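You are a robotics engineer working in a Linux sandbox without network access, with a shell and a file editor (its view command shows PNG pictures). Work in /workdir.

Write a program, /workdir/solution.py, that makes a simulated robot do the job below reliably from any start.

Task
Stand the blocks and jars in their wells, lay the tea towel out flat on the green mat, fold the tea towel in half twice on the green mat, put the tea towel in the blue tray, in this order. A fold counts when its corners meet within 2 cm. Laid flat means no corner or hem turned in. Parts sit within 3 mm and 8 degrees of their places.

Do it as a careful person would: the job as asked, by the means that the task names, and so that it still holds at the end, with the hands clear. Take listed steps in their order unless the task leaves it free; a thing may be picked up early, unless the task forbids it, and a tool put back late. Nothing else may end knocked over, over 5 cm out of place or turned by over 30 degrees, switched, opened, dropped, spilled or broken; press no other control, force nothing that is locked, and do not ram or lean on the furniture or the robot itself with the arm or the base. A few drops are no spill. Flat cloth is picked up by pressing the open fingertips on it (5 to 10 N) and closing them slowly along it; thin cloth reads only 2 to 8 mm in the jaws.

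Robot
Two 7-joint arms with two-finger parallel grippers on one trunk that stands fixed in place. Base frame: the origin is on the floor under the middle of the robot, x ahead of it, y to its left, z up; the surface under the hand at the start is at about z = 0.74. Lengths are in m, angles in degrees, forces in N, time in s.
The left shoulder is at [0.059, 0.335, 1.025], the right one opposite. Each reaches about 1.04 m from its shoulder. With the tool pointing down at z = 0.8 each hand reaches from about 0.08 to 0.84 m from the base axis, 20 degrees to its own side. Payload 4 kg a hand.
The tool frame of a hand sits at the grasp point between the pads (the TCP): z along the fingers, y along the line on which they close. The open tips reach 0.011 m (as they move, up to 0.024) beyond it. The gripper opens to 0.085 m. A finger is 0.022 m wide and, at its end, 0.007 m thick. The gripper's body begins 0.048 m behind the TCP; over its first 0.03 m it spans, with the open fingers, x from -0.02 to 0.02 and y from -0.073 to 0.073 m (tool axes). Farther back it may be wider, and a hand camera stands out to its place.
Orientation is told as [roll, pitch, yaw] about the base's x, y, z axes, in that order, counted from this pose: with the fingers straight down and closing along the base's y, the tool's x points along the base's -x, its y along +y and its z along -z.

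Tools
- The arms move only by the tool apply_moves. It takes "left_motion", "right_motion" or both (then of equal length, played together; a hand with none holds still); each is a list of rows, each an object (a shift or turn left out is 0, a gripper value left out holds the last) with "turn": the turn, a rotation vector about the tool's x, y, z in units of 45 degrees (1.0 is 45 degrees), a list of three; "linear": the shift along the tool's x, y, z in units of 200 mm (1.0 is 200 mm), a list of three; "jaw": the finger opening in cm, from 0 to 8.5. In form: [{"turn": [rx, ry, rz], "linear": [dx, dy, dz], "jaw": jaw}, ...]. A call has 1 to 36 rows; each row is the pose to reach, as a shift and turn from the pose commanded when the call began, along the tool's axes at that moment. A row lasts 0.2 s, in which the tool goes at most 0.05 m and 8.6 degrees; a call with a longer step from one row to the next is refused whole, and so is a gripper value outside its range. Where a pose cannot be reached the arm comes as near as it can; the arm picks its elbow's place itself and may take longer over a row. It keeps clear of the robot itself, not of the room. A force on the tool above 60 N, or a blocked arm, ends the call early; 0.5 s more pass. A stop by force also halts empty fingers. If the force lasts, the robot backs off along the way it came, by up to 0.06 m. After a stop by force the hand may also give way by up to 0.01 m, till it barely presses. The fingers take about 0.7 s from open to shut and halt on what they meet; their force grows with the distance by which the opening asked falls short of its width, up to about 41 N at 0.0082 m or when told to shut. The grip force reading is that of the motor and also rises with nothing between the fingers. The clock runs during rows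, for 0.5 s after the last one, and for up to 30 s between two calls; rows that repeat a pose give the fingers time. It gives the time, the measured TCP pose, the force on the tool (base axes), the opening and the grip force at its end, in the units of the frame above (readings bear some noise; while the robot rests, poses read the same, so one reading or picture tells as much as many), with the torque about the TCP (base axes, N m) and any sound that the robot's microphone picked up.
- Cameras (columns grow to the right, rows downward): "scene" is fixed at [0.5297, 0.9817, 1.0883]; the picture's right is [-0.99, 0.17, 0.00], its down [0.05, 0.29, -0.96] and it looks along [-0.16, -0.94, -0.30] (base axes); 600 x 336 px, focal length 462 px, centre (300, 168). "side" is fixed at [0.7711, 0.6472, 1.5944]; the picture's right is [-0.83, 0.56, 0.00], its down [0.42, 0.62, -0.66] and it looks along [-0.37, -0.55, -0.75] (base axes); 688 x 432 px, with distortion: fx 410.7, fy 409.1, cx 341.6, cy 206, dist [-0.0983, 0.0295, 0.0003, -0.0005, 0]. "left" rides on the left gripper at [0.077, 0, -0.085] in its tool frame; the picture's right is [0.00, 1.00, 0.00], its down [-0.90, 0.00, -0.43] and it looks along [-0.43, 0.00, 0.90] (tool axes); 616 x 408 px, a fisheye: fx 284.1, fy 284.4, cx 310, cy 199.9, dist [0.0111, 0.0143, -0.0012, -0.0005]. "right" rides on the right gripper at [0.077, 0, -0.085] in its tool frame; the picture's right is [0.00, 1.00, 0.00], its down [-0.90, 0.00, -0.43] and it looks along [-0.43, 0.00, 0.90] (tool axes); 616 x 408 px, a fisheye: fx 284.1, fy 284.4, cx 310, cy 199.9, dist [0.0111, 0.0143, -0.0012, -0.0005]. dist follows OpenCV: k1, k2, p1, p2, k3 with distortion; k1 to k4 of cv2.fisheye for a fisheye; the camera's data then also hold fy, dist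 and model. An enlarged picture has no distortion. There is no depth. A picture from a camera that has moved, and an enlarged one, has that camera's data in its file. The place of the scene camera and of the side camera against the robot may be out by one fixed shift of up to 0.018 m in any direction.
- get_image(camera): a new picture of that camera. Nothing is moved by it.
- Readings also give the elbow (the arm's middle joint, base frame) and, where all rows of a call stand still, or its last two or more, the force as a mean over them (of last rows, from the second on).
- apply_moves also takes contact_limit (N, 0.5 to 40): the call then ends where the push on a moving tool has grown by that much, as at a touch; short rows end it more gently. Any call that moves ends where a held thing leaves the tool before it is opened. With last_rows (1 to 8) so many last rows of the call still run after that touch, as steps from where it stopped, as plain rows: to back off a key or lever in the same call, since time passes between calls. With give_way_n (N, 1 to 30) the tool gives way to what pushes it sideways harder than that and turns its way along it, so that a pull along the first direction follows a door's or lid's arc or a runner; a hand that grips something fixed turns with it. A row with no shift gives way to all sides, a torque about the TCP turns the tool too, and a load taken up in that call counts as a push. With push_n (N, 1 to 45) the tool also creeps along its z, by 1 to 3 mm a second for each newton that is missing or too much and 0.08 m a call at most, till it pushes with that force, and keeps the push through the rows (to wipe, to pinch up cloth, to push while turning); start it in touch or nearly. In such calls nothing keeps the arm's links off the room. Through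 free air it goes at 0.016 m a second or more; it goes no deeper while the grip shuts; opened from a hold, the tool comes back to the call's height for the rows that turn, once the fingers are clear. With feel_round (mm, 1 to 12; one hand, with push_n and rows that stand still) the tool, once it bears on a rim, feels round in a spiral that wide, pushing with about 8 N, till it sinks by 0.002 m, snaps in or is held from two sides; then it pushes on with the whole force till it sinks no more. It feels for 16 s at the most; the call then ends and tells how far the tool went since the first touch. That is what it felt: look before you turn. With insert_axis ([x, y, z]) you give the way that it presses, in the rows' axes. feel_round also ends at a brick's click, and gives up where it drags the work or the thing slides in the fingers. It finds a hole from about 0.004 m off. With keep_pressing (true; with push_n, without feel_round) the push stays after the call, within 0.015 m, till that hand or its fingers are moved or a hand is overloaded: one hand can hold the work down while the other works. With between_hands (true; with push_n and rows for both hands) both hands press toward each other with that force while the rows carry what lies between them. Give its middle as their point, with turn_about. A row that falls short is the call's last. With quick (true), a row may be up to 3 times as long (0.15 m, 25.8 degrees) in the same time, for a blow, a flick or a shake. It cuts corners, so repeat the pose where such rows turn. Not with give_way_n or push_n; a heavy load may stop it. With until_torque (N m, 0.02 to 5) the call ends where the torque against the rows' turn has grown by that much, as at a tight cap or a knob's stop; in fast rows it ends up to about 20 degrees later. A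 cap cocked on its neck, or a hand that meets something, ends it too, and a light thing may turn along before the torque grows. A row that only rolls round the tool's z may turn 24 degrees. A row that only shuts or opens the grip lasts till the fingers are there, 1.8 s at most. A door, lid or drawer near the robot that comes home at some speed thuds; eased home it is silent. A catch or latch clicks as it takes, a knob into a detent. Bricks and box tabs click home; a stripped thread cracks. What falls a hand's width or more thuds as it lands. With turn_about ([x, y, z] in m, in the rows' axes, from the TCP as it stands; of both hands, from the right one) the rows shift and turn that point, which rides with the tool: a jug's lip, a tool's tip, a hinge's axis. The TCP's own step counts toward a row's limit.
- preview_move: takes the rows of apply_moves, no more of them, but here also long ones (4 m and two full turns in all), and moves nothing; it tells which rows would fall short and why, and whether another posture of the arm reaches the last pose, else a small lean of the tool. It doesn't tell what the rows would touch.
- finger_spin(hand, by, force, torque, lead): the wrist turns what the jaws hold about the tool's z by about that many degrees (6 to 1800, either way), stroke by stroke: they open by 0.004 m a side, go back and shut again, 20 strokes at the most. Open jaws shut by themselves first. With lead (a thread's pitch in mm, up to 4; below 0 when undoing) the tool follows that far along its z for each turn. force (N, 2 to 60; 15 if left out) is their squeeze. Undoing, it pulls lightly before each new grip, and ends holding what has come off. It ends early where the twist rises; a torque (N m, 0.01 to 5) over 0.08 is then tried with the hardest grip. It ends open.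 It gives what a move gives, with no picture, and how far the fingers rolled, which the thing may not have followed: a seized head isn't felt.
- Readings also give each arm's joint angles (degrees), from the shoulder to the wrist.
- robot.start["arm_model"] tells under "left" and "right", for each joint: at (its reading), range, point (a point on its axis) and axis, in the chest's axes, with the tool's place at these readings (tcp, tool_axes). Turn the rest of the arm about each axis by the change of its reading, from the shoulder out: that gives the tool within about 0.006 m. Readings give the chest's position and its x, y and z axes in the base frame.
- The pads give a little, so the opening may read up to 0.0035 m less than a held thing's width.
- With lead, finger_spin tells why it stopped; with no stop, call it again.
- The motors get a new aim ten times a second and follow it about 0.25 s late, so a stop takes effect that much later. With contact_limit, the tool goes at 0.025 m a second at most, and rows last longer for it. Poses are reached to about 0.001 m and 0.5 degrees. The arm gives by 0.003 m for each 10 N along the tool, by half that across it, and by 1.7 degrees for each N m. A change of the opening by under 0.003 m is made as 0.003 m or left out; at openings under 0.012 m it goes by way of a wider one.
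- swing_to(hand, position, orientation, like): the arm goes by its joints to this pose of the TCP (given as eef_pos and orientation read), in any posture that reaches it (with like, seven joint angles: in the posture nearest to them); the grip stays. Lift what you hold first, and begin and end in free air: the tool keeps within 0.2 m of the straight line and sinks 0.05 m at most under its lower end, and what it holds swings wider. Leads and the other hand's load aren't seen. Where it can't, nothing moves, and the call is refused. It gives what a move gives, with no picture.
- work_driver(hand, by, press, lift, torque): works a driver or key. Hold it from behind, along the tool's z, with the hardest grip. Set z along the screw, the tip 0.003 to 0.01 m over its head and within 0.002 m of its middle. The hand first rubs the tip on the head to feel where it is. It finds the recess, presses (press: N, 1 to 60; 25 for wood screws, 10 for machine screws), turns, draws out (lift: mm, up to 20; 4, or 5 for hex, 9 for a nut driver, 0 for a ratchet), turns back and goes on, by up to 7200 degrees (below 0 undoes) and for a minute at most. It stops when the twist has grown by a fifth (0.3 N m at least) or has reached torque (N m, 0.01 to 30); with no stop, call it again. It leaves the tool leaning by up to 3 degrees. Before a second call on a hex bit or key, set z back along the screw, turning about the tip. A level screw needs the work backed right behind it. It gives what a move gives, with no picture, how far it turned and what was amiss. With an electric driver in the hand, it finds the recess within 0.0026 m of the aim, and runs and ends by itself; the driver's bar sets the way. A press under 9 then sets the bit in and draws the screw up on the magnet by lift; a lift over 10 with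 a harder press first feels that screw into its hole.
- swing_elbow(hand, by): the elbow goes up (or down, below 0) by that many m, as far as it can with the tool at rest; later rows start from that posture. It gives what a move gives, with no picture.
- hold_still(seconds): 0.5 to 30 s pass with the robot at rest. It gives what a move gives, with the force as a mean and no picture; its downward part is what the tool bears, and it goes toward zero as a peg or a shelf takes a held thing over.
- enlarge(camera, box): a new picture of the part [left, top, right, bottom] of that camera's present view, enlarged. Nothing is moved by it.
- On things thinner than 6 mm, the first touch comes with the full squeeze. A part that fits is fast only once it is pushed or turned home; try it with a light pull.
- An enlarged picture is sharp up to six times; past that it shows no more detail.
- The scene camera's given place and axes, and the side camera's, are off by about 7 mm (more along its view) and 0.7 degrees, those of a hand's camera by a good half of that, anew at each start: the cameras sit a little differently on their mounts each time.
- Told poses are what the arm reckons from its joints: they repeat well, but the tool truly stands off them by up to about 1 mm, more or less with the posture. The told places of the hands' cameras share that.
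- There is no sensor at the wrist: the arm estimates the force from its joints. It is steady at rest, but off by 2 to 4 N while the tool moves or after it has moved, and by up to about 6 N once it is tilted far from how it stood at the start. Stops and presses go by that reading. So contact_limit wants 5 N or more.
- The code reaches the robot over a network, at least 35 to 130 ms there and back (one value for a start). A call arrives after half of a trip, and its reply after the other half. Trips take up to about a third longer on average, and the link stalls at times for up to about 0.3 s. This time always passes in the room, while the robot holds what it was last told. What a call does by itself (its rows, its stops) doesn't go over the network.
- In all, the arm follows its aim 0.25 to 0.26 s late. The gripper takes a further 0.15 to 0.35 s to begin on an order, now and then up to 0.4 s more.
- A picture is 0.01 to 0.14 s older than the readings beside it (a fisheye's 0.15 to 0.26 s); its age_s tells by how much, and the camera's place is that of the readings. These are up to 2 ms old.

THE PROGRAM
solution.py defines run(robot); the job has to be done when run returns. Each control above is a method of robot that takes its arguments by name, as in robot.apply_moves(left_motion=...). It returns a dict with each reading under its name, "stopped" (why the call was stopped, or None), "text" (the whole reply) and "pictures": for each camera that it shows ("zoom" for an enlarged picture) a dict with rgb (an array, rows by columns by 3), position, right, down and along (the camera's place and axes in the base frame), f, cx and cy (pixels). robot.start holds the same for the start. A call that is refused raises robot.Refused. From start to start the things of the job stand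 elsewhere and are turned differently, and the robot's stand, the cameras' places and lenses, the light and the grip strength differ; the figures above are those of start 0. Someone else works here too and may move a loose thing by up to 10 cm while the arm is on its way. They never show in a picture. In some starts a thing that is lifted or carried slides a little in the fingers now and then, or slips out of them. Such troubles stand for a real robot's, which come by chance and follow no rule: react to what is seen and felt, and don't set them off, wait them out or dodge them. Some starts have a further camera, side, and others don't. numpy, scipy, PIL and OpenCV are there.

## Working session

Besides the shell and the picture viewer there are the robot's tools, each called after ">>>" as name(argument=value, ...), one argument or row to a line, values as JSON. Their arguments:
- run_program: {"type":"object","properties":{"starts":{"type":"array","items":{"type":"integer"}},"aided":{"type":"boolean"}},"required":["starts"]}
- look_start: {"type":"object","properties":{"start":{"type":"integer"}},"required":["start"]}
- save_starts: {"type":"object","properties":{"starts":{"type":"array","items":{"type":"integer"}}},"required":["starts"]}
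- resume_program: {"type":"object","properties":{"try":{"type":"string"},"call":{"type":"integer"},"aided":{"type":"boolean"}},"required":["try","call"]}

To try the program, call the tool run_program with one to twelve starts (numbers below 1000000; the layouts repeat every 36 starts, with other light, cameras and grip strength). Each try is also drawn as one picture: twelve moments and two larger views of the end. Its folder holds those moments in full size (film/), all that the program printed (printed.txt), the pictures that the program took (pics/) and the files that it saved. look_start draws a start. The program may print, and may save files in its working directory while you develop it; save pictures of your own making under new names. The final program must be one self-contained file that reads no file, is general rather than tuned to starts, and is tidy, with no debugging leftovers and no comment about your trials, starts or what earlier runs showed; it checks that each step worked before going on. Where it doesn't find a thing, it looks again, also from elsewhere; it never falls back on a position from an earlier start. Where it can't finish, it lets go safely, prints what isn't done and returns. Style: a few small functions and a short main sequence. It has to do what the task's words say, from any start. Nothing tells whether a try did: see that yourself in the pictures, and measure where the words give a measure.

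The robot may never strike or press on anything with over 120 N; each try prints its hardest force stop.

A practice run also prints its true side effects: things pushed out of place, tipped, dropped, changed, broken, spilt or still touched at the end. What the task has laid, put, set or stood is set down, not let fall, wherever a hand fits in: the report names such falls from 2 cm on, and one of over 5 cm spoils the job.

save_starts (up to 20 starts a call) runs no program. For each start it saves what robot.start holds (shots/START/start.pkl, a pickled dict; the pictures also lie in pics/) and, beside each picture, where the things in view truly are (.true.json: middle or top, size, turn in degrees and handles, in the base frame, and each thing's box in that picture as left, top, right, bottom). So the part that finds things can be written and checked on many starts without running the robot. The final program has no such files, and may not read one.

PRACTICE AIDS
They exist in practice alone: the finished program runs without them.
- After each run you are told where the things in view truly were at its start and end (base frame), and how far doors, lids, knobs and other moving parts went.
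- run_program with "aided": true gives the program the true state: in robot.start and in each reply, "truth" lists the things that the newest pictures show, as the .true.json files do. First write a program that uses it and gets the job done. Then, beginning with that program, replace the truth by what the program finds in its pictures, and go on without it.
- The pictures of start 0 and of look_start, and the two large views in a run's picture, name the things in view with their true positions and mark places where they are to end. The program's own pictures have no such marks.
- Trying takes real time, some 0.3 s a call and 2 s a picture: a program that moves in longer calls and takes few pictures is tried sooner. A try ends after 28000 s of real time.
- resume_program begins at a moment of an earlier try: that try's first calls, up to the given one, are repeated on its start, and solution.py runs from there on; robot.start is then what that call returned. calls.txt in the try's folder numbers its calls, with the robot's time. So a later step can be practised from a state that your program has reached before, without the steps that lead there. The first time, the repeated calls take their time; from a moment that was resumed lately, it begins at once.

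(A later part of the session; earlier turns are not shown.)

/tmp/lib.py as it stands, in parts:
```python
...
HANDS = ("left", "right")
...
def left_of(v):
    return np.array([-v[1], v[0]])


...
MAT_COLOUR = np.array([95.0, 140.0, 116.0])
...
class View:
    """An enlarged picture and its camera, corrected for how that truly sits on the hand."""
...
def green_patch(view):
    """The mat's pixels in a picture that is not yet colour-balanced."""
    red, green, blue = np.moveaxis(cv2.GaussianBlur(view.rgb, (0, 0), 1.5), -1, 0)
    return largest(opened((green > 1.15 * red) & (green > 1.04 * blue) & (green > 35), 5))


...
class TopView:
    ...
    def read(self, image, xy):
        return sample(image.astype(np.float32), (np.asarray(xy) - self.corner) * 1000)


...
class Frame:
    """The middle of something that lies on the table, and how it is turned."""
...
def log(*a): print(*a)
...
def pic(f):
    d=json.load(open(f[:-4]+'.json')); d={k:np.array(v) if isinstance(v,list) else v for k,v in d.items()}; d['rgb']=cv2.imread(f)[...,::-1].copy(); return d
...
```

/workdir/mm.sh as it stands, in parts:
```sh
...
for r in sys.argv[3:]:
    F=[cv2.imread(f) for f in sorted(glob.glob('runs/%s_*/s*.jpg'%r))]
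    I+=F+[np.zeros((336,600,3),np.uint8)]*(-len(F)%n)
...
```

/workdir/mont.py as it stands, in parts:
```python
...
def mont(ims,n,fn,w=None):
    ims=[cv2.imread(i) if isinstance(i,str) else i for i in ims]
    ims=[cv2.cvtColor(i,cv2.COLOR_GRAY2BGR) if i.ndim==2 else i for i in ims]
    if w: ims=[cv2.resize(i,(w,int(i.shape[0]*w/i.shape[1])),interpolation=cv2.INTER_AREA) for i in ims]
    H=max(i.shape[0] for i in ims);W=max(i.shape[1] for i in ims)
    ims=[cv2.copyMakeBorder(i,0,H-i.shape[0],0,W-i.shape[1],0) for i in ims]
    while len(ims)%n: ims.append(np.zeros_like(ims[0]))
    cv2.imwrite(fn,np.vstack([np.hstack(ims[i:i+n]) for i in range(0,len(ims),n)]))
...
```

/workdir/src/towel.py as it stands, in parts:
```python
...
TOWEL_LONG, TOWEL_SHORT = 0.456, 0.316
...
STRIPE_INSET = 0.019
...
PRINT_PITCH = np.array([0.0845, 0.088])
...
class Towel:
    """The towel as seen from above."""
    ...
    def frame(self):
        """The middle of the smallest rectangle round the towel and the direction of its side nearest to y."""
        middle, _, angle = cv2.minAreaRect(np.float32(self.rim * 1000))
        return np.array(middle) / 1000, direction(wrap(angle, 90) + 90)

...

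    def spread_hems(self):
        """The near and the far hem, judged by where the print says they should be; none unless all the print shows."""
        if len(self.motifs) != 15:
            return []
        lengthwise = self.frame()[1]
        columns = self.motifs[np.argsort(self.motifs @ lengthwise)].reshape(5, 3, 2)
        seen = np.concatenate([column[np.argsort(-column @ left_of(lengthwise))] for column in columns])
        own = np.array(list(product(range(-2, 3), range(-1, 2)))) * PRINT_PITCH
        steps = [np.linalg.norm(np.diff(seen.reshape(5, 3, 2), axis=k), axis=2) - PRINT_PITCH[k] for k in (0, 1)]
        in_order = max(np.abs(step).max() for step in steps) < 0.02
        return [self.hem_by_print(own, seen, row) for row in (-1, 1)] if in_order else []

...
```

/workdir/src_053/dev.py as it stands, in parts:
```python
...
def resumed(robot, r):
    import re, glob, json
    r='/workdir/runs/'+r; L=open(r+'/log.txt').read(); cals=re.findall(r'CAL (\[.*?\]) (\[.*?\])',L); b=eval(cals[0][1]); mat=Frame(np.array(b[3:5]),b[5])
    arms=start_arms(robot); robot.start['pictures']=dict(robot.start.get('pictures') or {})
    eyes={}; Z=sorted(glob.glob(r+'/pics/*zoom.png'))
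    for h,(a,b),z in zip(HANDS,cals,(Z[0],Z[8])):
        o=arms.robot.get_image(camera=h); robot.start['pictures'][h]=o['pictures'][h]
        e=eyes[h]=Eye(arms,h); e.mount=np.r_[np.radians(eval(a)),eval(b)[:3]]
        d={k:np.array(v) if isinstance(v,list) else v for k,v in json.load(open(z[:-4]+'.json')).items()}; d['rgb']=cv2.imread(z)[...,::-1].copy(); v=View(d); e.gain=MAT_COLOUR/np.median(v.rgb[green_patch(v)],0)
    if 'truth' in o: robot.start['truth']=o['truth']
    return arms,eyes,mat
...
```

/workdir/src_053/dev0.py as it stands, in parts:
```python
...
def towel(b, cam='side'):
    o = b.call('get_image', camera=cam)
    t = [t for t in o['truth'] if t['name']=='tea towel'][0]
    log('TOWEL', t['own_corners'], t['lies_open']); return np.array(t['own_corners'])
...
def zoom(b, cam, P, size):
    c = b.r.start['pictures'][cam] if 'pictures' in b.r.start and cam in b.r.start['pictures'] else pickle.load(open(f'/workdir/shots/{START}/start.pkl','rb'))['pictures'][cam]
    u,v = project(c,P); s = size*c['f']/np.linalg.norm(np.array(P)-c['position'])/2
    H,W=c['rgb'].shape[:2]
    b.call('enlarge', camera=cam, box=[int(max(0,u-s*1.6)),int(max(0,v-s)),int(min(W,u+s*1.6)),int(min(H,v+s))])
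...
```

```bash
cd /workdir; for r in 066 067 068 069 070; do echo $r; grep -E '^REL|^shape' runs/${r}_*/log.txt | cut -c1-170; done; ls runs/069_*; cat mont.py; cat rl.sh
```

```text
066
REL start [[160 -2 0] [156 2 0] [-161 3 2] [-156 -4 0]] at [500, 171] spread 321 w 85.1 35.2
REL pinched [[139 -2 0] [134 2 0] [-139 4 2] [-135 -2 0]] at [501, 170] spread 278 w 10.4 4.1
REL tent [[122 -7 0] [113 3 0] [-119 5 2] [-117 -2 0]] at [502, 166] spread 241 w 10.4 4.1
REL hang [[19 -22 0] [36 36 32] [10 42 17] [-66 -56 2]] at [604, 127] spread 141 w 10.4 4.1
REL touch [[31 -20 0] [14 33 0] [10 42 0] [-55 -55 2]] at [593, 125] spread 117 w 10.4 4.1
REL down [[72 -53 0] [-14 50 2] [0 49 0] [-58 -46 0]] at [555, 113] spread 134 w 10.4 4.1
REL off [[73 -53 0] [-14 50 2] [-1 50 0] [-58 -46 0]] at [555, 113] spread 135 w 35.5 35.2
067
REL start [[160 -2 0] [156 2 0] [-161 3 2] [-156 -4 0]] at [500, 171] spread 321 w 85.1 35.2
REL pinched [[140 -2 0] [134 2 0] [-138 4 2] [-136 -3 0]] at [500, 169] spread 278 w 11.5 3.7
REL tent [[125 -8 0] [113 4 0] [-119 6 2] [-118 -2 0]] at [501, 164] spread 244 w 11.5 3.7
REL hang [[13 -30 0] [34 43 31] [17 51 16] [-65 -64 3]] at [648, 115] spread 148 w 11.5 3.7
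REL touch [[45 -34 0] [-5 44 1] [-1 56 0] [-38 -66 3]] at [618, 116] spread 128 w 11.5 3.7
REL down [[71 -83 0] [-21 66 2] [-8 66 0] [-42 -49 0]] at [563, 99] spread 175 w 11.5 3.7
REL off [[71 -84 0] [-21 66 2] [-9 66 0] [-42 -49 0]] at [563, 99] spread 176 w 35.5 34.8
068
REL start [[160 -2 0] [156 2 0] [-161 3 2] [-156 -4 0]] at [500, 171] spread 321 w 85.1 35.2
REL pinched [[140 -2 0] [134 2 0] [-140 3 2] [-135 -3 0]] at [501, 168] spread 280 w 11.5 3.7
REL tent [[125 -6 0] [115 0 0] [-119 8 2] [-121 -2 1]] at [502, 164] spread 246 w 11.5 3.7
REL hang [[80 -60 0] [-20 30 15] [-42 47 32] [-19 -17 2]] at [399, 124] spread 165 w 11.5 3.7
REL touch [[63 -62 0] [-3 39 0] [-22 39 0] [-37 -15 0]] at [417, 124] spread 132 w 11.5 3.7
REL down [[45 -63 0] [-8 38 1] [4 44 3] [-40 -18 0]] at [458, 123] spread 115 w 11.5 3.7
REL off [[45 -63 0] [-7 38 1] [4 44 3] [-42 -19 0]] at [460, 122] spread 115 w 35.5 35.5
069
REL start [[160 -2 0] [156 2 0] [-161 3 2] [-156 -4 0]] at [500, 171] spread 321 w 85.1 35.2
REL pinched [[140 -2 1] [150 -2 14] [-148 6 2] [-142 -2 0]] at [490, 166] spread 297 w 5.2 7.8
REL peeled [[121 -2 44] [131 -2 55] [-128 5 2] [-123 -2 0]] at [471, 167] spread 264 w 4.4 5.2
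REL down [[21 0 12] [31 0 21] [-29 4 2] [-23 -2 0]] at [370, 168] spread 63 w 4.4 5.2
REL off [[6 0 17] [-4 4 11] [-3 2 2] [2 -4 0]] at [345, 170] spread 18 w 79.9 80.7
REL ironed [[3 -1 11] [-4 4 6] [-2 2 2] [4 -5 0]] at [331, 170] spread 13 w 53.3 53.3
070
REL start [[160 -2 0] [156 2 0] [-161 3 2] [-156 -4 0]] at [500, 171] spread 321 w 85.1 35.2
REL pinched [[152 -8 0] [152 -4 12] [-154 9 2] [-150 2 0]] at [496, 162] spread 307 w 5.9 8.9
REL peeled [[130 -6 39] [134 -4 46] [-134 9 2] [-130 2 0]] at [476, 162] spread 273 w 4.8 7.8
REL down [[28 -3 9] [34 -2 19] [-34 6 2] [-28 -1 0]] at [374, 165] spread 70 w 4.8 7.8
REL off [[4 -1 17] [-4 3 13] [-2 2 2] [3 -5 0]] at [344, 169] spread 17 w 80.3 80.3
REL ironed [[3 0 9] [-4 4 6] [-2 2 2] [3 -5 0]] at [344, 170] spread 13 w 53.3 53.6
calls.txt
film
film.png
log.txt
pics
printed.txt
s014.jpg
s016.jpg
s018.jpg
s020.jpg
s023.jpg
s034.jpg
solution.py
t005.jpg
import sys, cv2, numpy as np
def mont(ims,n,fn,w=None):
    ims=[cv2.imread(i) if isinstance(i,str) else i for i in ims]
    ims=[cv2.cvtColor(i,cv2.COLOR_GRAY2BGR) if i.ndim==2 else i for i in ims]
    if w: ims=[cv2.resize(i,(w,int(i.shape[0]*w/i.shape[1])),interpolation=cv2.INTER_AREA) for i in ims]
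    H=max(i.shape[0] for i in ims);W=max(i.shape[1] for i in ims)
    ims=[cv2.copyMakeBorder(i,0,H-i.shape[0],0,W-i.shape[1],0) for i in ims]
    while len(ims)%n: ims.append(np.zeros_like(ims[0]))
    cv2.imwrite(fn,np.vstack([np.hstack(ims[i:i+n]) for i in range(0,len(ims),n)]))
if __name__=='__main__':
    mont(sys.argv[4:],int(sys.argv[2]),sys.argv[1],int(sys.argv[3]))
cd /workdir; date +%T; for R in runs/$1_*; do grep -v "^#\|^SEE\|^TOWEL\|^{" $R/log.txt | cut -c1-170; grep "short\|REFUSED\|force" $R/log.txt | grep "^#" | sed 's/F\[[^]]*\]//g' | cut -c1-250; done; python3 mont.py v/m.png ${2:-4} ${3:-390} runs/$1_*/s*.jpg
```

```bash
cd /workdir; for d in runs/065_*; do echo $d; grep -E '^REL checked|^REL T|^shape|^TRAY|^SEE' $d/log.txt | tail -9 | cut -c1-150; done | head -130
```

```text
runs/065_start145
SEE 330 area 0.27 tips [0.5, 0.19, 0.05, -0.25] motifs 4 hems [] 
REL checked [[6 1 10] [1 4 14] [-8 -2 3] [2 -4 1]] at [262, 173] spread 16 w 85.1 54.1
shape [10.3946, 9.5249] [5.0, 6.0, 9.0, 9.0] 1.0773
TRAY [0.3299, -0.2229] -3.7113 0.2145 0.2791
REL T pinched [[6 2 10] [1 4 14] [-8 -2 3] [2 -4 1]] at [261, 179] spread 16 w 85.1 8.7
REL T off [[4 0 14] [-2 -2 19] [-8 -2 6] [6 4 7]] at [264, -108] spread 15 w 85.1 70.8
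TRAY [0.3298, -0.2226] -3.6914 0.2149 0.2792
SEE 351 area 0.25 tips [0.84, 0.33, 0.09, -0.17] motifs 3 hems [] 
shape [9.2269, 3.2345] [7.0, 15.0, 6.0, 4.0] 1.0047
runs/065_start146
SEE 392 area 0.26 tips [0.51, 1.05, 0.15, -0.05] motifs 3 hems [] 
REL checked [[-36 0 1] [-34 -2 0] [39 -2 7] [30 4 15]] at [414, 92] spread 75 w 85.1 53.2
shape [9.1121, 8.7318] [10.0, 1.0, 8.0, 7.0] 1.0527
TRAY [0.496, -0.348] -4.9697 0.2149 0.2782
REL T pinched [[-35 -1 1] [-33 -3 0] [39 0 7] [30 5 18]] at [410, 89] spread 74 w 85.1 4.5
REL T off [[-18 2 5] [-11 6 4] [44 -8 12] [-15 0 10]] at [454, -223] spread 63 w 85.1 70.3
TRAY [0.4959, -0.348] -5.0424 0.2154 0.2783
SEE 413 area 0.25 tips [-0.17, 1.15, 0.14, -0.09] motifs 2 hems [] 
shape [8.282, 2.9381] [10.0, 14.0, 7.0, 6.0] 1.0083
runs/065_start148
SEE 497 area 0.27 tips [-0.29, 0.86, 0.15, -0.06] motifs 3 hems [] 
REL checked [[19 -1 6] [-3 4 8] [-8 0 5] [-7 -4 3]] at [280, 98] spread 27 w 84.6 53.4
shape [11.3635, 11.5528] [2.0, 10.0, 7.0, 5.0] 1.0772
TRAY [0.3449, -0.3421] -4.1182 0.2143 0.2782
REL T pinched [[20 0 6] [-4 4 8] [-8 0 5] [-8 -4 3]] at [284, 102] spread 28 w 84.6 6.2
REL T off [[22 -1 10] [-6 1 11] [-8 -1 9] [-8 0 7]] at [288, -208] spread 30 w 84.6 71.0
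TRAY [0.3448, -0.3426] -4.1446 0.2142 0.2781
SEE 518 area 0.26 tips [0.31, 1.09, 0.15, -1.1, 0.0] motifs 3 hems [] 
shape [18.216, 3.5584] [14.0, 21.0, 7.0, 6.0] 1.0209
runs/065_start157
SEE 510 area 1.00 tips [1.15, 1.15, 1.15, 0.52] motifs 15 hems [(3, 454), (18, 439)] 
SEE 524 area 1.00 tips [1.15, 1.15, 1.15, -0.04] motifs 15 hems [(3, 453), (18, 440)] 
SEE 536 area 0.34 tips [0.5, 0.0, -1.22, -0.47] motifs 3 hems [] cut
SEE 552 area 0.54 tips [0.24, 1.15, 1.15, 0.36, 0.18] motifs 7 hems [] cut
SEE 570 area 0.99 tips [1.15, 1.15, 1.15] motifs 15 hems [(3, 455), (22, 433)] 
SEE 584 area 0.99 tips [1.15, 1.15, 1.15, -0.49] motifs 15 hems [(2, 452), (22, 439)] 
SEE 598 area 1.00 tips [1.15, 1.15, 1.15, 0.02] motifs 15 hems [(3, 451), (21, 441)] 
SEE 618 area 1.00 tips [1.15, 1.15, 1.15, 0.05] motifs 15 hems [(4, 454), (21, 437)] 
SEE 632 area 1.00 tips [1.15, 1.15, 1.15, -0.28] motifs 15 hems [(3, 452), (19, 439)] 
runs/065_start161
SEE 401 area 0.27 tips [0.5, 0.07, 0.02, -0.4] motifs 4 hems [] 
REL checked [[10 2 13] [3 7 10] [-10 -3 2] [-2 -7 0]] at [271, 172] spread 23 w 85.1 52.8
shape [10.8131, 16.093] [5.0, 9.0, 11.0, 9.0] 1.0841
TRAY [0.3525, -0.2267] 0.0 0.213 0.278
REL T pinched [[10 2 13] [3 7 10] [-10 -3 2] [-2 -7 0]] at [271, 175] spread 23 w 85.1 6.8
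REL T off [[0 -10 16] [-1 3 13] [-4 3 7] [6 4 4]] at [288, -98] spread 19 w 85.1 70.3
TRAY [0.3525, -0.2272] 0.0 0.213 0.277
SEE 422 area 0.25 tips [0.49, 1.15, 0.09, -0.5] motifs 3 hems [] 
shape [7.6937, 5.227] [9.0, 10.0, 9.0, 6.0] 1.0165
runs/065_start162
SEE 338 area 0.26 tips [0.0, 0.18, 0.09, -0.31] motifs 3 hems [] 
REL checked [[10 -9 6] [1 1 11] [-9 5 2] [-2 3 0]] at [339, 93] spread 24 w 85.1 53.1
shape [8.0, 9.0] [5.0, 8.0, 7.0, 4.0] 1.0569
TRAY [0.4404, -0.3596] -1.7624 0.2124 0.2766
REL T pinched [[10 -8 5] [1 1 11] [-9 5 2] [-2 3 0]] at [339, 93] spread 23 w 85.1 7.9
REL T off [[8 -6 9] [1 -2 16] [-8 2 6] [0 6 4]] at [375, -248] spread 19 w 85.1 70.9
TRAY [0.4404, -0.3597] -1.7014 0.2121 0.2766
SEE 359 area 0.26 tips [0.03, 0.14, 0.15, -0.02] motifs 3 hems [] 
shape [9.0, 6.0] [7.0, 10.0, 5.0, 6.0] 1.0422
runs/065_start165
SEE 401 area 0.27 tips [0.5, -0.01, 0.06, -0.28] motifs 4 hems [] 
REL checked [[16 4 13] [-5 4 5] [-11 -1 1] [-1 -8 0]] at [441, 195] spread 30 w 85.3 53.6
shape [8.0577, 10.7768] [4.0, 1.0, 9.0, 7.0] 1.0665
TRAY [0.5341, -0.201] -0.4407 0.2131 0.2789
REL T pinched [[14 3 15] [-6 3 6] [-10 1 1] [0 -6 0]] at [436, 191] spread 28 w 84.9 3.7
REL T off [[6 -3 21] [-8 -5 7] [-8 -3 4] [9 11 4]] at [444, -94] spread 24 w 84.9 70.7
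TRAY [0.534, -0.2009] -0.4658 0.2131 0.2784
SEE 422 area 0.26 tips [0.5, -0.25, 0.08, -0.5] motifs 4 hems [] 
shape [14.505, 5.4326] [12.0, 16.0, 9.0, 9.0] 1.0481
runs/065_start168
SEE 458 area 0.27 tips [0.5, 0.14, 0.09, -0.42] motifs 4 hems [] 
REL checked [[7 1 12] [-4 8 5] [-9 5 1] [7 -15 2]] at [342, 104] spread 26 w 85.1 53.6
shape [8.7629, 11.2164] [2.0, 9.0, 8.0, 7.0] 1.0679
TRAY [0.3895, -0.377] -4.7942 0.2134 0.2784
REL T pinched [[6 2 11] [-4 8 5] [-10 6 2] [7 -14 1]] at [340, 102] spread 26 w 85.1 4.0
REL T off [[0 -4 13] [-8 0 10] [-10 0 6] [18 4 15]] at [336, -262] spread 31 w 85.1 70.5
TRAY [0.3895, -0.377] -4.7201 0.213 0.2783
SEE 479 area 0.27 tips [0.5, -0.3, 0.08, -0.5] motifs 4 hems [] 
shape [17.5559, 15.7473] [4.0, 19.0, 11.0, 19.0] 1.0847
runs/065_start171
SEE 436 area 0.26 tips [0.5, 0.5, 0.15, -0.21] motifs 3 hems [] 
REL checked [[-8 -8 0] [-4 -2 1] [-2 6 6] [16 4 9]] at [320, 124] spread 28 w 85.2 53.2
shape [7.5907, 13.069] [5.0, 3.0, 10.0, 7.0] 1.0493
TRAY [0.3891, -0.2813] 5.4774 0.2134 0.2788
REL T pinched [[-9 -8 0] [-5 -1 1] [-3 6 6] [16 4 9]] at [320, 127] spread 29 w 85.2 7.6
REL T off [[-4 -1 6] [-4 -2 8] [-6 -1 11] [14 4 15]] at [310, -164] spread 21 w 85.2 70.4
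TRAY [0.3894, -0.2813] 5.5916 0.2132 0.2786
SEE 457 area 0.25 tips [0.6, 0.07, 0.15, -0.87, 0.0] motifs 3 hems [] 
shape [9.5719, 6.2379] [7.0, 9.0, 17.0, 5.0] 1.02
runs/065_start173
shape [5.6642, 8.2563] [2.0, 17.0, 6.0, 2.0] 0.9995
SEE 339 area 0.26 tips [0.5, 0.37, 0.14, -0.42] motifs 4 hems [] 
REL checked [[8 -2 10] [-2 0 6] [-6 2 4] [0 -1 2]] at [402, 99] spread 15 w 85.3 53.6
shape [6.0191, 9.8062] [10.0, 6.0, 2.0, 4.0] 1.0271
TRAY [0.4775, -0.3325] 0.4341 0.212 0.2769
REL T pinched [[8 -2 10] [-2 0 5] [-6 2 4] [0 -1 2]] at [402, 104] spread 15 w 85.3 15.2
REL T off [[-2 -12 38] [-9 -10 34] [-10 -8 33] [22 29 2]] at [416, -220] spread 60 w 85.3 70.4
TRAY [0.4754, -0.3859] -0.9167 0.2124 0.2765
SEE 361 area 0.25 tips [0.07, 0.92, 0.23, -0.04, -1.49, -1.46, -0.24] motifs 3 hems [] 
runs/065_start175
SEE 442 area 0.26 tips [0.5, 0.07, 0.15, -0.5] motifs 3 hems [] 
REL checked [[13 2 11] [2 -4 12] [-4 2 6] [-10 0 2]] at [346, 98] spread 25 w 85.1 52.7
shape [6.7187, 7.2063] [2.0, 6.0, 3.0, 5.0] 1.0407
TRAY [0.4309, -0.4071] 3.3468 0.2124 0.2771
REL T pinched [[13 2 11] [2 -4 12] [-5 2 6] [-11 0 2]] at [346, 96] spread 26 w 85.1 3.2
REL T off [[11 2 16] [1 -2 16] [-5 -1 12] [-6 2 6]] at [360, -302] spread 20 w 85.1 70.0
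TRAY [0.4309, -0.4071] 3.3665 0.2123 0.2769
SEE 464 area 0.26 tips [0.41, 0.09, 0.05, -1.5, -1.37, -0.08] motifs 4 hems [] 
shape [15.7893, 7.7634] [11.0, 12.0, 21.0, 3.0] 1.0273
runs/065_start179
SEE 433 area 0.27 tips [0.5, 0.15, 0.05, -0.25] motifs 4 hems [] 
REL checked [[5 -2 10] [-5 2 4] [-6 2 1] [5 -2 0]] at [269, 112] spread 15 w 85.1 53.3
shape [10.0683, 8.3915] [2.0, 10.0, 9.0, 6.0] 1.0617
TRAY [0.3372, -0.287] -1.9415 0.213 0.2782
REL T pinched [[6 -2 10] [-4 2 4] [-6 2 1] [4 -2 0]] at [268, 114] spread 15 w 85.1 4.0
REL T off [[-1 -12 15] [-5 0 9] [-4 4 5] [9 9 4]] at [277, -162] spread 26 w 85.1 70.4
TRAY [0.3372, -0.2872] -1.9091 0.213 0.278
SEE 454 area 0.24 tips [0.36, 1.07, 0.0, -0.05] motifs 3 hems [] 
shape [11.0508, -0.0969] [12.0, 20.0, 8.0, 7.0] 0.9727
```

```bash
cd /workdir; cat src/off.py; cat lib.sh; python3 - <<'E'
import cv2,glob,numpy as np
from mont import mont
ims=[]
for d in sorted(glob.glob('runs/065_*')):
    if '157' in d: continue
    for f in sorted(glob.glob(d+'/t*.jpg'))[-2:]:
        im=cv2.imread(f); m=(im[...,0]>200)&(im[...,1]<80)&(im[...,2]>200); ys,xs=np.nonzero(m); cy,cx=int(ys.mean()),int(xs.mean())
        im=cv2.copyMakeBorder(im,150,150,150,150,0)[cy+150-105:cy+150+105,cx+150-135:cx+150+135].copy(); cv2.putText(im,d[-3:],(2,14),0,0.5,(255,255,255),1); ims.append(im)
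mont(ims,6,'v/m.png')
E
```

```text
# offline helpers
import pickle,glob,json,sys,time,cv2,numpy as np
from mont import mont
np.set_printoptions(precision=4,suppress=True,linewidth=200)
def load(run):
    D=pickle.load(open(run+'/data.pkl','rb')); files=sorted(glob.glob(run+'/pics/*zoom.png'))
    tags=[k for k in D if not k.startswith('truth')]
    for k,f in zip(tags,files): D[k]['rgb']=cv2.imread(f)[...,::-1].copy()
    return D
def pic(f):
    d=json.load(open(f[:-4]+'.json')); d={k:np.array(v) if isinstance(v,list) else v for k,v in d.items()}; d['rgb']=cv2.imread(f)[...,::-1].copy(); return d
RUNS=sorted(r[:-9] for r in glob.glob('runs/01[34]_*/data.pkl'))
def bgr(x): return np.clip(x,0,255).astype(np.uint8)[...,::-1].copy()
def show(top): return bgr(top.rgb).transpose(1,0,2)[::-1,::-1].copy()   # x up, y left
def spx(top,xy):
    p=(np.asarray(xy)[:2]-top.corner)*1000; return (int(round(top.rgb.shape[0]-1-p[1])),int(round(top.rgb.shape[1]-1-p[0])))
def balanced(p,mount=np.zeros(6)):
    v=View(p); return View(p,mount,MAT_COLOUR/np.median(v.rgb[green_patch(v)],0))
def dbg(f):
    d=pickle.load(open(f,'rb')); run=f.rsplit('/',1)[0]
    if run not in _P: _P[run]=[(x,np.array(json.load(open(x))['position'])) for x in sorted(glob.glob(run+'/pics/*zoom.json'))]
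    V=[]; tool=Pose(**d['tool'])
    for (p,) in d['views']:
        x=min(_P[run],key=lambda e:np.linalg.norm(e[1]-p['position'])+1e-4*abs(json.load(open(e[0]))['cx']-p['cx']) if np.linalg.norm(e[1]-p['position'])<0.001 else 9)[0]
        p=dict(p,rgb=cv2.imread(x[:-5]+'.png')[...,::-1].copy())
        A=np.column_stack([p[k] for k in ('right','down','along')])@np.array([[0,-.9,-.43],[1,0,0],[0,-.43,.9]]).T
        t=pose_from(p['position']-A@[0.077,0,-0.085],A,0) if len(d['views'])>1 else tool
        V.append(View(p,d['mount'],d['gain'],hand_boxes(t,d['width'])[:4]))
    K={k.name:k for k in KINDS}
    d.update(views=V,tool=tool,parts=[Thing(K[n].model,a,p,K[n]) for n,a,p in d['parts']],holder=Thing(holder_model(WELLS),*d['holder']))
    return d
_P={}
cd /workdir; cat src/core.py src/vision.py src/seeing.py $(ls src/parts.py 2>/dev/null) src/towel.py > /tmp/lib.py; echo "def log(*a): print(*a)" >> /tmp/lib.py; cat src/off.py >> /tmp/lib.py
cat >> /tmp/lib.py <<'F'
def draw(view,things,im=None,z=1):
    im=bgr(view.rgb) if im is None else im
    im[view.clear<0.5]//=2
    im=cv2.resize(im,None,fx=z,fy=z,interpolation=cv2.INTER_CUBIC)
    for t in things:
        _,_,px,n=t.model.sighted(view,t.axes[None],t.place[None])
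        for p,q in zip((px+0.5)*z-0.5,n):
            d=left_of(q)*1.5*z**0.5; cv2.line(im,tuple(np.int32((p-d)*16).tolist()),tuple(np.int32((p+d)*16).tolist()),(255,0,0),1,cv2.LINE_AA,4)
    return im
def oview(d,C): return View(d,*C,hand_boxes(pose_from(d['tool'],d['axes'],0),WIDE)[:4])
F<stdin>:7: RuntimeWarning: Mean of empty slice.
numpy/_core/_methods.py:144: RuntimeWarning: invalid value encountered in scalar divide
  ret = ret.dtype.type(ret / rcount)
Traceback (most recent call last):
  File "<stdin>", line 7, in <module>
ValueError: cannot convert float NaN to integer
```

View /workdir/v/m.png

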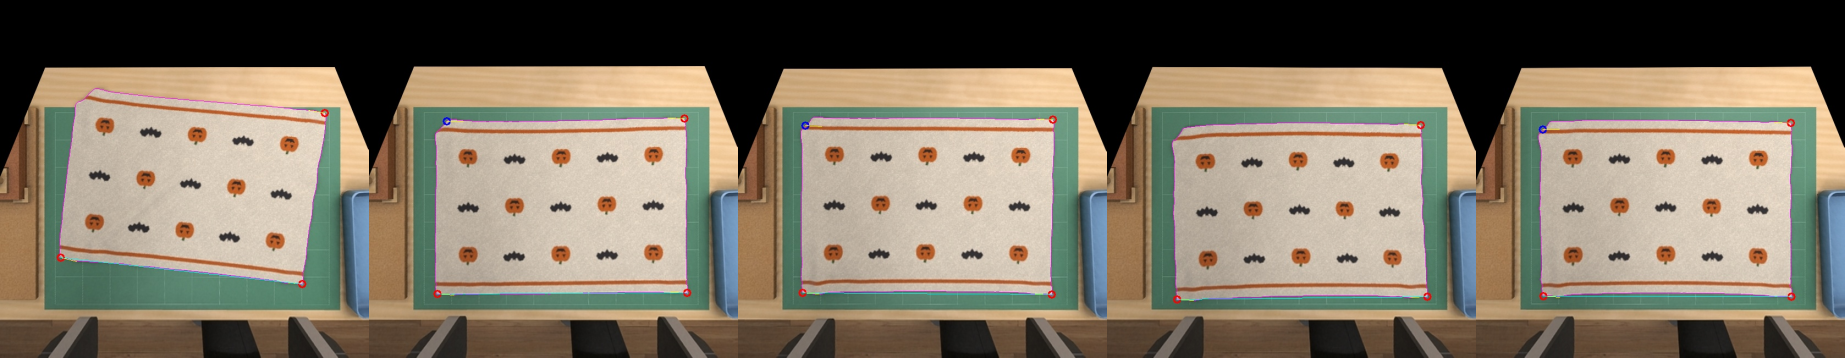

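```bash
cd /workdir; python3 - <<'E'
import cv2,glob,numpy as np
from mont import mont
ims=[]
for d in sorted(glob.glob('runs/065_*')):
    if '157' in d: continue
    for f in sorted(glob.glob(d+'/t*.jpg'))[-2:]:
        im=cv2.imread(f); I=im.astype(int); m=(I[...,0]-I[...,1]>40)&(I[...,2]-I[...,1]>40); ys,xs=np.nonzero(m); cy,cx=int(np.median(ys)),int(np.median(xs))
        cy,cx=(ys.min()+ys.max())//2,(xs.min()+xs.max())//2
        im=cv2.copyMakeBorder(im,150,150,150,150,0)[cy+150-105:cy+150+105,cx+150-135:cx+150+135].copy(); cv2.putText(im,d[-3:],(2,14),0,0.5,(255,255,255),1); ims.append(im)
mont(ims,6,'v/m.png')
E
```

```text
(no output)
```

View /workdir/v/m.png

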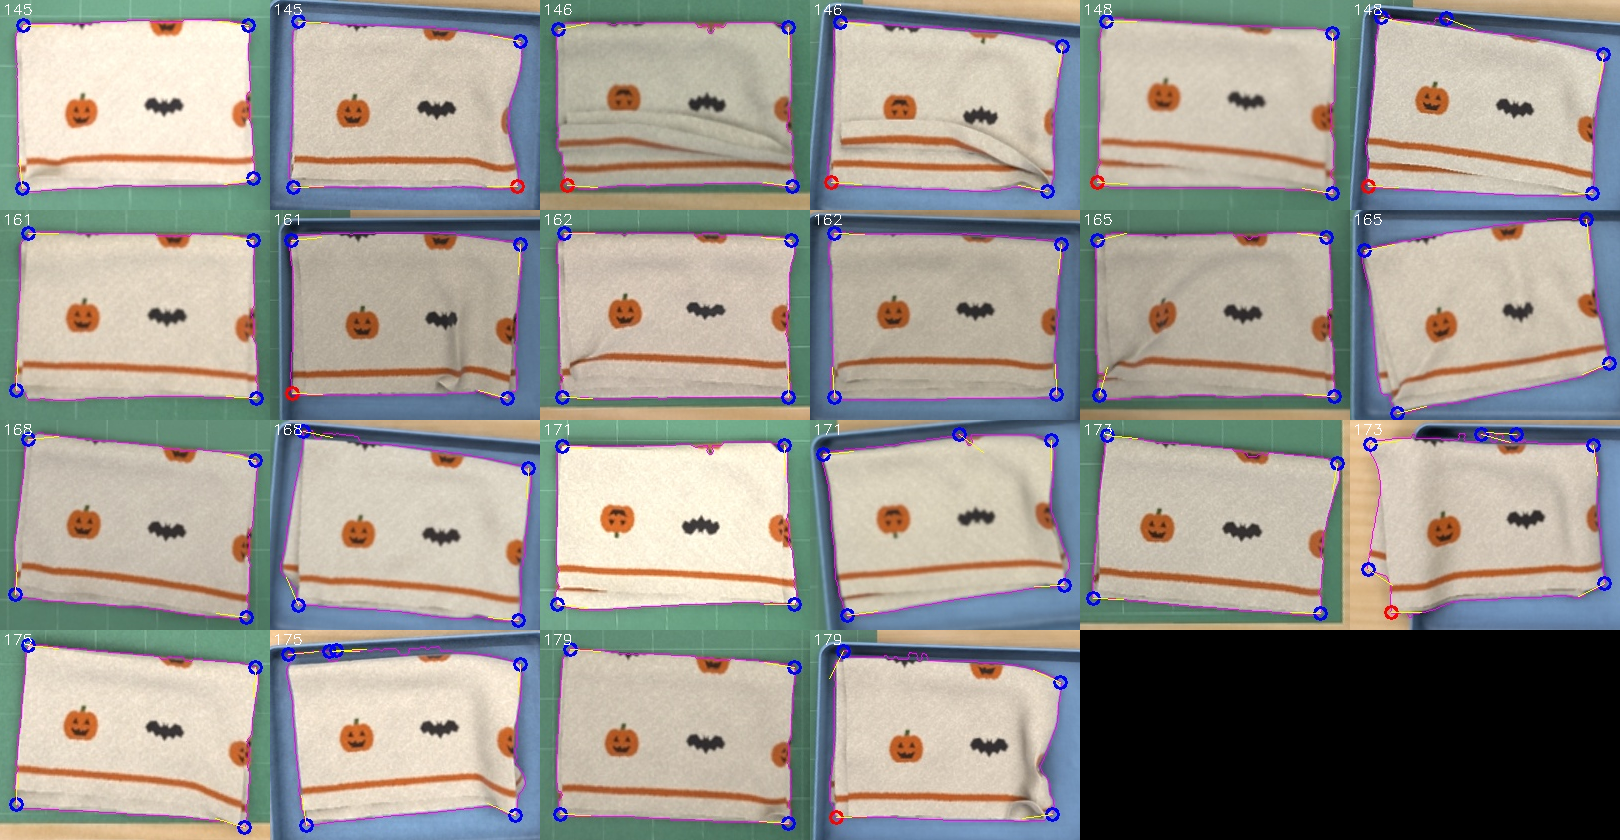

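```bash
cd /workdir; cp -r src src_071; python3 - <<'E'
import re
p='src/towel.py'; s=open(p).read()
s=s.replace('''    def spread_hems(self):''','''    def corner_gap(self):
        """On the twice folded towel, how far the top layer's corner, found by its print, lies back from the outline's."""
        line = self.frame()[1]
        if not len(self.motifs):
            return np.inf
        outward, pumpkin = left_of(line), self.motifs[np.argmax(self.motifs @ (line + left_of(line) / 2))]
        scan = pumpkin + 0.04 * line + np.arange(0, 0.09, 0.001)[:, None] * outward
        stripe = scan[np.argmax(self.top.read(self.orange, scan) > 0.5)] + 0.002 * outward
        own = np.array([pumpkin @ line + TOWEL_LONG / 2 - 2 * PRINT_PITCH[0], stripe @ outward + STRIPE_INSET])
        rim = self.rim @ np.column_stack([line, outward])
        gap = rim[np.linalg.norm(rim - own, axis=1) < max(0.03, np.linalg.norm(rim - own, axis=1).min() + 0.02)].max(0) - own
        log('gap', gap * 1000)
        return np.linalg.norm(gap)

    def spread_hems(self):''')
open(p,'w').write(s)
E
bash lib.sh; cat > /tmp/t_gap.py <<'E'
exec(open('/tmp/lib.py').read())
import re,os
VAR=dict(ex=0.03)
def run_views(d):
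    L=open(d+'/log.txt').read(); cals=re.findall(r'CAL (\[.*?\]) (\[.*?\])',L); b=eval(cals[0][1]); mat=Frame(np.array(b[3:5]),b[5])
    Z=sorted(glob.glob(d+'/pics/*zoom.png'))
    calls=[l for l in open(d+'/calls.txt') if 'enlarge' in l]
    E={}
    for h,(a,b),z in zip(HANDS,cals,(Z[0],Z[8])):
        v=View(pic(z)); E[h]=(np.r_[np.radians(eval(a)),eval(b)[:3]],MAT_COLOUR/np.median(v.rgb[green_patch(v)],0))
    ns=[int(x) for x in re.findall(r'^# (\d+) enlarge',L,re.M)]
    return L,mat,E,dict(zip(ns,Z))
if __name__=='__main__':
  for d in sorted(glob.glob('runs/%s_*'%sys.argv[1])):
    if '157' in d: continue
    L,mat,E,Z=run_views(d)
    S=re.findall(r'^SEE (\d+).*\nTOWEL (\[\[.*?\]\])',L,re.M)[-2:]
    for (n,c),h,z in zip(S,HANDS,(0.742,0.752)):
        c=np.array(eval(c.replace(' ',',')))
        t=Towel(View(pic(Z[int(n)]),*E[h]),mat,c[:,:2].mean(0)/1000+[0.08,-0.1],z)
        top=c[0] if c[0,2]>=c[3,2] else c[3]
        print(d[-3:],h,'true',top[0]-c[:,0].min(),c[:,1].max()-top[1],'xy spread %.0f 3d %.0f'%(np.linalg.norm(c[:,None,:2]-c[:,:2],axis=2).max(),np.linalg.norm(c[:,None]-c,axis=2).max()),end=' '); t.corner_gap()
E
python3 /tmp/t_gap.py 065
```

```text
145 left true 14 3 xy spread 14 3d 16 gap [ 6.0764 12.119 ]
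145 right true 13 3 xy spread 15 3d 15 gap [3.8847 9.4959]
146 left true 66 0 xy spread 75 3d 75 gap [ 8.5378 26.4206]
146 right true 3 6 xy spread 63 3d 63 gap [10.9202 28.0649]
148 left true 27 5 xy spread 27 3d 27 gap [ 5.9531 25.6567]
148 right true 30 2 xy spread 30 3d 30 gap [ 3.3524 28.217 ]
161 left true 20 5 xy spread 21 3d 23 gap [ 8.9519 14.5588]
161 right true 4 14 xy spread 15 3d 19 gap [12.4341  3.5576]
162 left true 19 14 xy spread 24 3d 24 gap [ 7.0823 17.251 ]
162 right true 16 12 xy spread 18 3d 19 gap [ 3.0281 16.7767]
165 left true 27 0 xy spread 27 3d 30 gap [ 6.6728 17.1996]
165 right true 14 14 xy spread 23 3d 24 gap [11.9851 12.5197]
168 left true 16 7 xy spread 26 3d 26 gap [ 7.1304 13.5861]
168 right true 29 0 xy spread 29 3d 31 gap [15.1001  9.1581]
171 left true 24 2 xy spread 26 3d 28 gap [ 4.314  21.4331]
171 right true 19 0 xy spread 20 3d 21 gap [ 6.2259 21.6408]
173 left true 13 4 xy spread 14 3d 15 gap [ 0.7055 10.1728]
173 right true 8 41 xy spread 50 3d 60 gap [ 0.2341 16.0675]
175 left true 23 1 xy spread 23 3d 25 gap [ 1.9913 20.7379]
175 right true 17 0 xy spread 17 3d 20 gap [ 2.1646 17.5678]
179 left true 11 3 xy spread 11 3d 15 gap [4.2211 9.3994]
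179 right true 4 21 xy spread 23 3d 26 gap [16.2745  6.3823]
```

```bash
cd /workdir; grep -n -B6 -A4 -i "force" runs/065_start171/log.txt | cut -c1-260 | head -40; cat runs/065_start171/printed.txt | tail -5; for d in runs/065_* runs/054_*; do grep -E '^shape|^REL checked' $d/log.txt | head -2 | tr '\n' ' ' | cut -c1-190; echo; done
```

```text
96-# 77 mv 2s 206.7 l [0.4238 0.5792 0.7932] [0.0 0.1 -170.5] F[-0.1 0.4 1.4] w0.0156 g27 e[0.27 0.48 1.36]  
97-# 78 mv 5s 209.9 l [0.5504 0.4865 0.8293] [0.0 0.3 -160.4] F[0.4 1.4 0.5] w0.0156 g27 e[0.32 0.41 1.34]  
98-# 79 enlarge 2s    
99-holder [-0.0934, 0.4667, -0.0033] -0.1596 0.6018
100-held 79 six-s tilt 0 sc 0.00 | six-s tilt 0 d [0.9, 0.6, 0.3] yaw -0.5
101-# 80 mv 2s 211.5 l [0.5509 0.4879 0.8206] [0.0 0.4 -159.9] F[0.0 -0.5 0.9] w0.0156 g27 e[0.33 0.41 1.34]  
102:# 81 mv 8s 216.3 l [0.5508 0.4874 0.7992] [0.1 -0.3 -159.9] F[0.0 1.0 0.9] w0.0156 g27 e[0.34 0.42 1.33] stopped in row 20 (left hand): the force on the tool changed by as muc 
103-lowered [-0.2373, -0.4072, -0.7846] [0.0, 1.0, 0.9]
104-# 82 mv 2s 217.1 l [0.5508 0.4872 0.8001] [0.1 -0.3 -159.9] F[0.7 0.3 -1.2] w0.0156 g27 e[0.34 0.41 1.33]  
105-# 83 mv 2s 218.4 l [0.5508 0.4872 0.8001] [0.1 -0.3 -159.9] F[0.6 0.3 -0.9] w0.0320 g0 e[0.34 0.41 1.33]  
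106-# 84 mv 1s 219.4 l [0.5508 0.4875 0.8293] [0.1 -0.2 -159.9] F[0.7 0.4 -1.2] w0.0320 g0 e[0.32 0.41 1.34]  
--
123-# 98 mv 2s 253.3 l [0.4232 0.4947 0.7939] [-0.3 -0.1 -157.6] F[0.6 1.2 0.5] w0.0156 g26 e[0.27 0.43 1.37]  
124-# 99 mv 4s 255.7 l [0.506 0.4435 0.8297] [-0.3 0.3 -166.2] F[0.6 1.5 0.8] w0.0156 g27 e[0.29 0.4 1.37]  
125-# 100 enlarge 2s    
126-holder [0.6514, -0.112, 0.0004] -0.1524 0.5788
127-held 100 oblon tilt 0 sc 0.00 | oblon tilt 1 d [0.3, 0.1, -0.0] yaw -0.3
128-# 101 mv 2s 257.2 l [0.5063 0.4435 0.8203] [-0.1 -0.4 -166.2] F[1.6 -0.1 -0.1] w0.0156 g27 e[0.3 0.4 1.36]  
129:# 102 mv 7s 261.8 l [0.507 0.4429 0.8] [-0.3 -0.2 -165.8] F[0.3 0.8 1.2] w0.0156 g27 e[0.31 0.4 1.35] stopped in row 19 (left hand): the force on the tool changed by as muc 
130-lowered [0.2558, -0.2859, -0.7043] [0.3, 0.8, 1.2]
131-# 103 mv 2s 262.5 l [0.5069 0.4429 0.8011] [-0.3 -0.2 -165.8] F[0.6 -0.3 1.0] w0.0156 g26 e[0.31 0.4 1.35]  
132-# 104 mv 2s 263.9 l [0.5069 0.4429 0.8012] [-0.3 -0.2 -165.8] F[0.4 -0.3 1.1] w0.0320 g0 e[0.31 0.4 1.35]  
133-# 105 mv 1s 265.1 l [0.507 0.4429 0.8311] [-0.3 -0.2 -165.8] F[1.2 1.1 1.1] w0.0320 g0 e[0.3 0.4 1.37]  
--
150-# 119 mv 2s 298.6 l [0.407 0.4498 0.794] [0.0 -0.1 -161.9] F[0.6 -0.8 0.4] w0.0156 g27 e[0.27 0.41 1.38]  
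151-# 120 mv 5s 301.8 l [0.5017 0.5472 0.829] [0.3 0.1 -164.5] F[1.3 -1.5 -0.3] w0.0156 g27 e[0.29 0.45 1.35]  
152-# 121 enlarge 2s    
153-holder [-0.1491, -1.1085, -0.001] -0.3347 0.6044
154-held 121 round tilt 0 sc 0.00 | round tilt 0 d [0.1, 0.2, 0.1] yaw -11.3
155-# 122 mv 2s 303.3 l [0.5013 0.5469 0.8212] [0.1 -0.3 -164.5] F[0.4 1.4 0.3] w0.0156 g27 e[0.3 0.45 1.35]  
156:# 123 mv 4s 306.4 l [0.5019 0.5473 0.8112] [0.0 -0.2 -164.5] F[2.2 1.0 0.1] w0.0156 g27 e[0.3 0.46 1.34] stopped in row 12 (left hand): the force on the tool changed by as muc 
157-lowered [0.0821, 0.6087, 10.3121] [2.2, 1.0, 0.1]
158-# 124 mv 2s 307.6 l [0.5012 0.5473 0.8151] [0.1 -0.2 -164.5] F[1.6 0.3 -0.2] w0.0156 g27 e[0.3 0.46 1.35]  
159:# 125 mv 6s 311.2 l [0.5011 0.5475 0.8] [-0.4 0.0 -164.5] F[1.6 1.1 0.9] w0.0156 g27 e[0.31 0.46 1.34] stopped in row 15 (left hand): the force on the tool changed by as muc 
160-lowered [0.1272, 0.3749, -0.887] [1.6, 1.1, 0.9]
161-# 126 mv 2s 312.0 l [0.501 0.5473 0.8011] [-0.4 0.0 -164.5] F[1.1 0.7 0.9] w0.0156 g27 e[0.31 0.46 1.34]  
162-# 127 mv 2s 313.6 l [0.5011 0.5473 0.8012] [-0.4 0.0 -164.5] F[1.5 0.8 0.7] w0.0320 g0 e[0.31 0.46 1.34]  
163-# 128 mv 1s 314.8 l [0.5009 0.5465 0.8313] [-0.4 0.1 -164.5] F[0.0 0.2 -0.9] w0.0324 g0 e[0.29 0.45 1.36]  
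--
180-# 142 mv 2s 347.6 l [0.3682 0.4964 0.795] [0.3 0.0 -154.2] F[1.5 0.4 1.1] w0.0236 g27 e[0.24 0.44 1.39]  
Trying again: the arm did not arrive (stopped in row 2 (left hand): the force on the tool passed its limit at 60 N (the readings are from after the stop); the commanded pose is now the measured one).
REL checked [[162 -3 2] [155 2 2] [-162 3 4] [-154 -1 2]] at [425, 177] spread 324 w 85.1 35.2 shape [7.4121, 14.6285] [1.0, 3.0, 7.0, 6.0] 1.0546 

REL checked [[-159 2 1] [-157 -1 0] [159 -3 0] [156 3 0]] at [544, 94] spread 318 w 85.1 35.3 shape [5.0, 13.0] [1.0, 4.0, 6.0, 9.0] 1.0334 

REL checked [[159 -3 1] [157 3 0] [-159 3 5] [-158 -2 3]] at [426, 95] spread 318 w 84.6 35.5 shape [6.0, 13.9999] [7.0, 1.0, 1.0, 6.0] 1.0423 


REL checked [[161 -3 0] [155 2 5] [-162 3 2] [-155 -2 0]] at [424, 170] spread 323 w 85.1 35.7 shape [7.8392, 12.5595] [1.0, 3.0, 6.0, 5.0] 1.0528 

REL checked [[162 -2 1] [154 4 0] [-162 0 1] [-155 -2 0]] at [492, 96] spread 324 w 85.1 35.6 shape [6.1254, 13.2873] [4.0, 1.0, 6.0, 8.0] 1.0462 

REL checked [[157 -5 8] [157 4 10] [-162 4 2] [-152 -3 0]] at [594, 191] spread 319 w 85.3 35.7 shape [7.0, 14.0] [1.0, 3.0, 6.0, 7.0] 1.0384 

REL checked [[158 -3 0] [154 7 0] [-164 6 5] [-148 -11 8]] at [479, 91] spread 322 w 85.1 35.5 shape [5.0, 16.0] [1.0, 3.0, 9.0, 4.0] 1.0474 

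REL checked [[-161 -2 1] [-154 2 1] [159 2 1] [156 -2 0]] at [473, 124] spread 320 w 85.2 35.6 shape [7.3757, 10.8125] [2.0, 2.0, 4.0, 10.0] 1.0426 

REL checked [[161 -5 0] [156 -8 6] [-161 8 4] [-156 4 2]] at [554, 90] spread 322 w 85.3 35.3 shape [5.6642, 8.2563] [2.0, 17.0, 6.0, 2.0] 0.9995 

REL checked [[156 -2 0] [158 -16 5] [-153 10 11] [-162 8 2]] at [499, 86] spread 321 w 85.1 35.3 shape [4.9629, 8.9392] [1.0, 15.0, 5.0, 5.0] 1.0045 

REL checked [[164 -7 2] [154 3 2] [-164 3 2] [-153 0 0]] at [426, 111] spread 328 w 84.8 35.6 shape [7.4417, 13.0106] [2.0, 5.0, 9.0, 4.0] 1.0459 

shape [7.9189, 7.9329] [3.0, 7.0, 6.0, 1.0] 1.0544 
```

```bash
cd /workdir; grep -n -B9 -A4 "^TROUBLE" runs/065_start171/log.txt | cut -c1-230 | head -30; grep -h "^TROUBLE" runs/06[0-5]_*/log.txt runs/05[3-9]_*/log.txt | cut -c1-90 | sort | uniq -c; for d in runs/065_*; do echo -n "$d "; grep '^==' $d/log.txt | cut -c4- | tr '\n' ' '; echo; done
```

```text
283-SEE 217 area 0.30 tips [-0.25, 1.11, -0.58] motifs 4 hems [] cut
284-TOWEL [[483 -89 1004] [415 29 741] [473 212 741] [458 -131 770]] 0.2 1.031 | 01 296 23 344 12 191 30 239
285-# 218 swing_to 8s 517.8 l [0.4745 0.178 0.9001] [0.2 -0.2 162.5] F[0.9 1.9 0.7] w0.0852 g0 e[0.24 0.27 1.4]  
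286-# 219 mv 6s 519.2 l [0.475 0.1783 0.8222] [-0.3 0.0 162.1] F[-0.2 -0.6 0.7] w0.0480 g0 e[0.29 0.25 1.37]  
287-# 220 mv 4s 520.2 l [0.4748 0.1777 0.7725] [0.2 0.0 162.1] F[1.1 0.1 0.3] w0.0480 g0 e[0.32 0.24 1.35]  
288-# 221 mv 4s 521.4 l [0.4751 0.1783 0.7632] [0.2 0.0 162.1] F[1.6 0.6 3.3] w0.0484 g1 e[0.32 0.24 1.34]  
289-# 222 mv 13s 524.3 l [0.4692 0.1554 0.766] [0.0 0.5 162.0] F[0.2 1.9 10.5] w0.0104 g19 e[0.32 0.23 1.34]  
290-# 223 hold_still 5s 525.3   
291-# 224 mv 4s 526.2 l [0.4695 0.1563 0.7665] [-0.3 0.3 161.9] F[1.7 0.4 0.4] w0.0028 g6 e[0.32 0.23 1.34] stopped in row 2 (left hand): the force on the tool passed its limit a 
292:TROUBLE the arm did not arrive (stopped in row 2 (left hand): the force on the tool passed its limit at 60 N (the readings are from after the stop); the commanded pose is now the measured one)
293-# 225 mv 22s 530.4 l [0.5329 0.2383 0.7764] [0.1 -0.2 161.9] F[-0.8 -0.7 0.6] w0.0028 g6 e[0.34 0.28 1.33] | r [0.5336 0.0025 0.777] [-0.1 -0.2 -180.0] F[0.0 -1.3 -1.0] w0.0024 g27 e[0.36 -0.17 1.28]  
294-# 226 mv 6s 531.9 l [0.5324 0.2379 0.7768] [0.5 -0.1 161.9] F[0.0 0.2 0.2] w0.0348 g0 e[0.34 0.28 1.33] | r [0.5332 0.0022 0.7768] [0.0 -0.2 -180.0] F[-0.1 -1.8 -1.2] w0.0356 g0 e[0.36 -0.17 1.28]  
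295-# 227 mv 4s 532.9 l [0.5326 0.2379 0.8369] [0.5 0.0 161.9] F[0.8 0.6 -1.4] w0.0348 g0 e[0.31 0.29 1.36] | r [0.5333 0.0017 0.8374] [0.0 -0.2 -180.0] F[-0.6 -1.2 -2.2] w0.0356 g0 e[0.34 -0.18 1.31]  
296-== mishap
      4 TROUBLE a part is not where it was seen
      1 TROUBLE the arm did not arrive (stopped in row 2 (left hand): the force on the tool passed
      1 TROUBLE the arm did not arrive (stopped in row 3 (right hand): the held thing left the too
      1 TROUBLE the arm did not arrive (stopped in row 7 (left hand): the held thing left the tool
      2 TROUBLE the ink jar has moved
      3 TROUBLE the round block does not go into its well
      1 TROUBLE the six-sided block does not go into its well
      1 TROUBLE the six-sided block has moved
      1 TROUBLE the square block does not go into its well
      1 TROUBLE the square block has moved
      4 TROUBLE the three-sided block does not go into its well
      1 TROUBLE the towel does not lie flat
      1 TROUBLE the towel does not lie folded in the tray
runs/065_start145 PARTS pull slide slide None FLAT FOLD1 FOLD2 DONE 
runs/065_start146 PARTS pull mishap pull slide slide None FLAT FOLD1 FOLD2 DONE 
runs/065_start148 PARTS pull pull slide slide slide None FLAT FOLD1 FOLD2 DONE 
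runs/065_start157 PARTS pull lay slide slide lay slide slide lay slide slide pull slide slide lay slide slide 
runs/065_start161 PARTS pull slide slide None FLAT FOLD1 FOLD2 DONE 
runs/065_start162 PARTS pull slide None FLAT FOLD1 FOLD2 DONE 
runs/065_start165 PARTS pull lay slide slide None FLAT FOLD1 FOLD2 DONE 
runs/065_start168 PARTS pull lay lay slide slide slide lay slide slide None FLAT FOLD1 FOLD2 DONE 
runs/065_start171 PARTS mishap pull pull lay slide slide slide None FLAT FOLD1 FOLD2 DONE 
runs/065_start173 PARTS pull slide None FLAT FOLD1 FOLD2 
runs/065_start175 PARTS pull lay lay lay pull slide None FLAT FOLD1 FOLD2 DONE 
runs/065_start179 PARTS pull slide slide None FLAT FOLD1 FOLD2 DONE 
```

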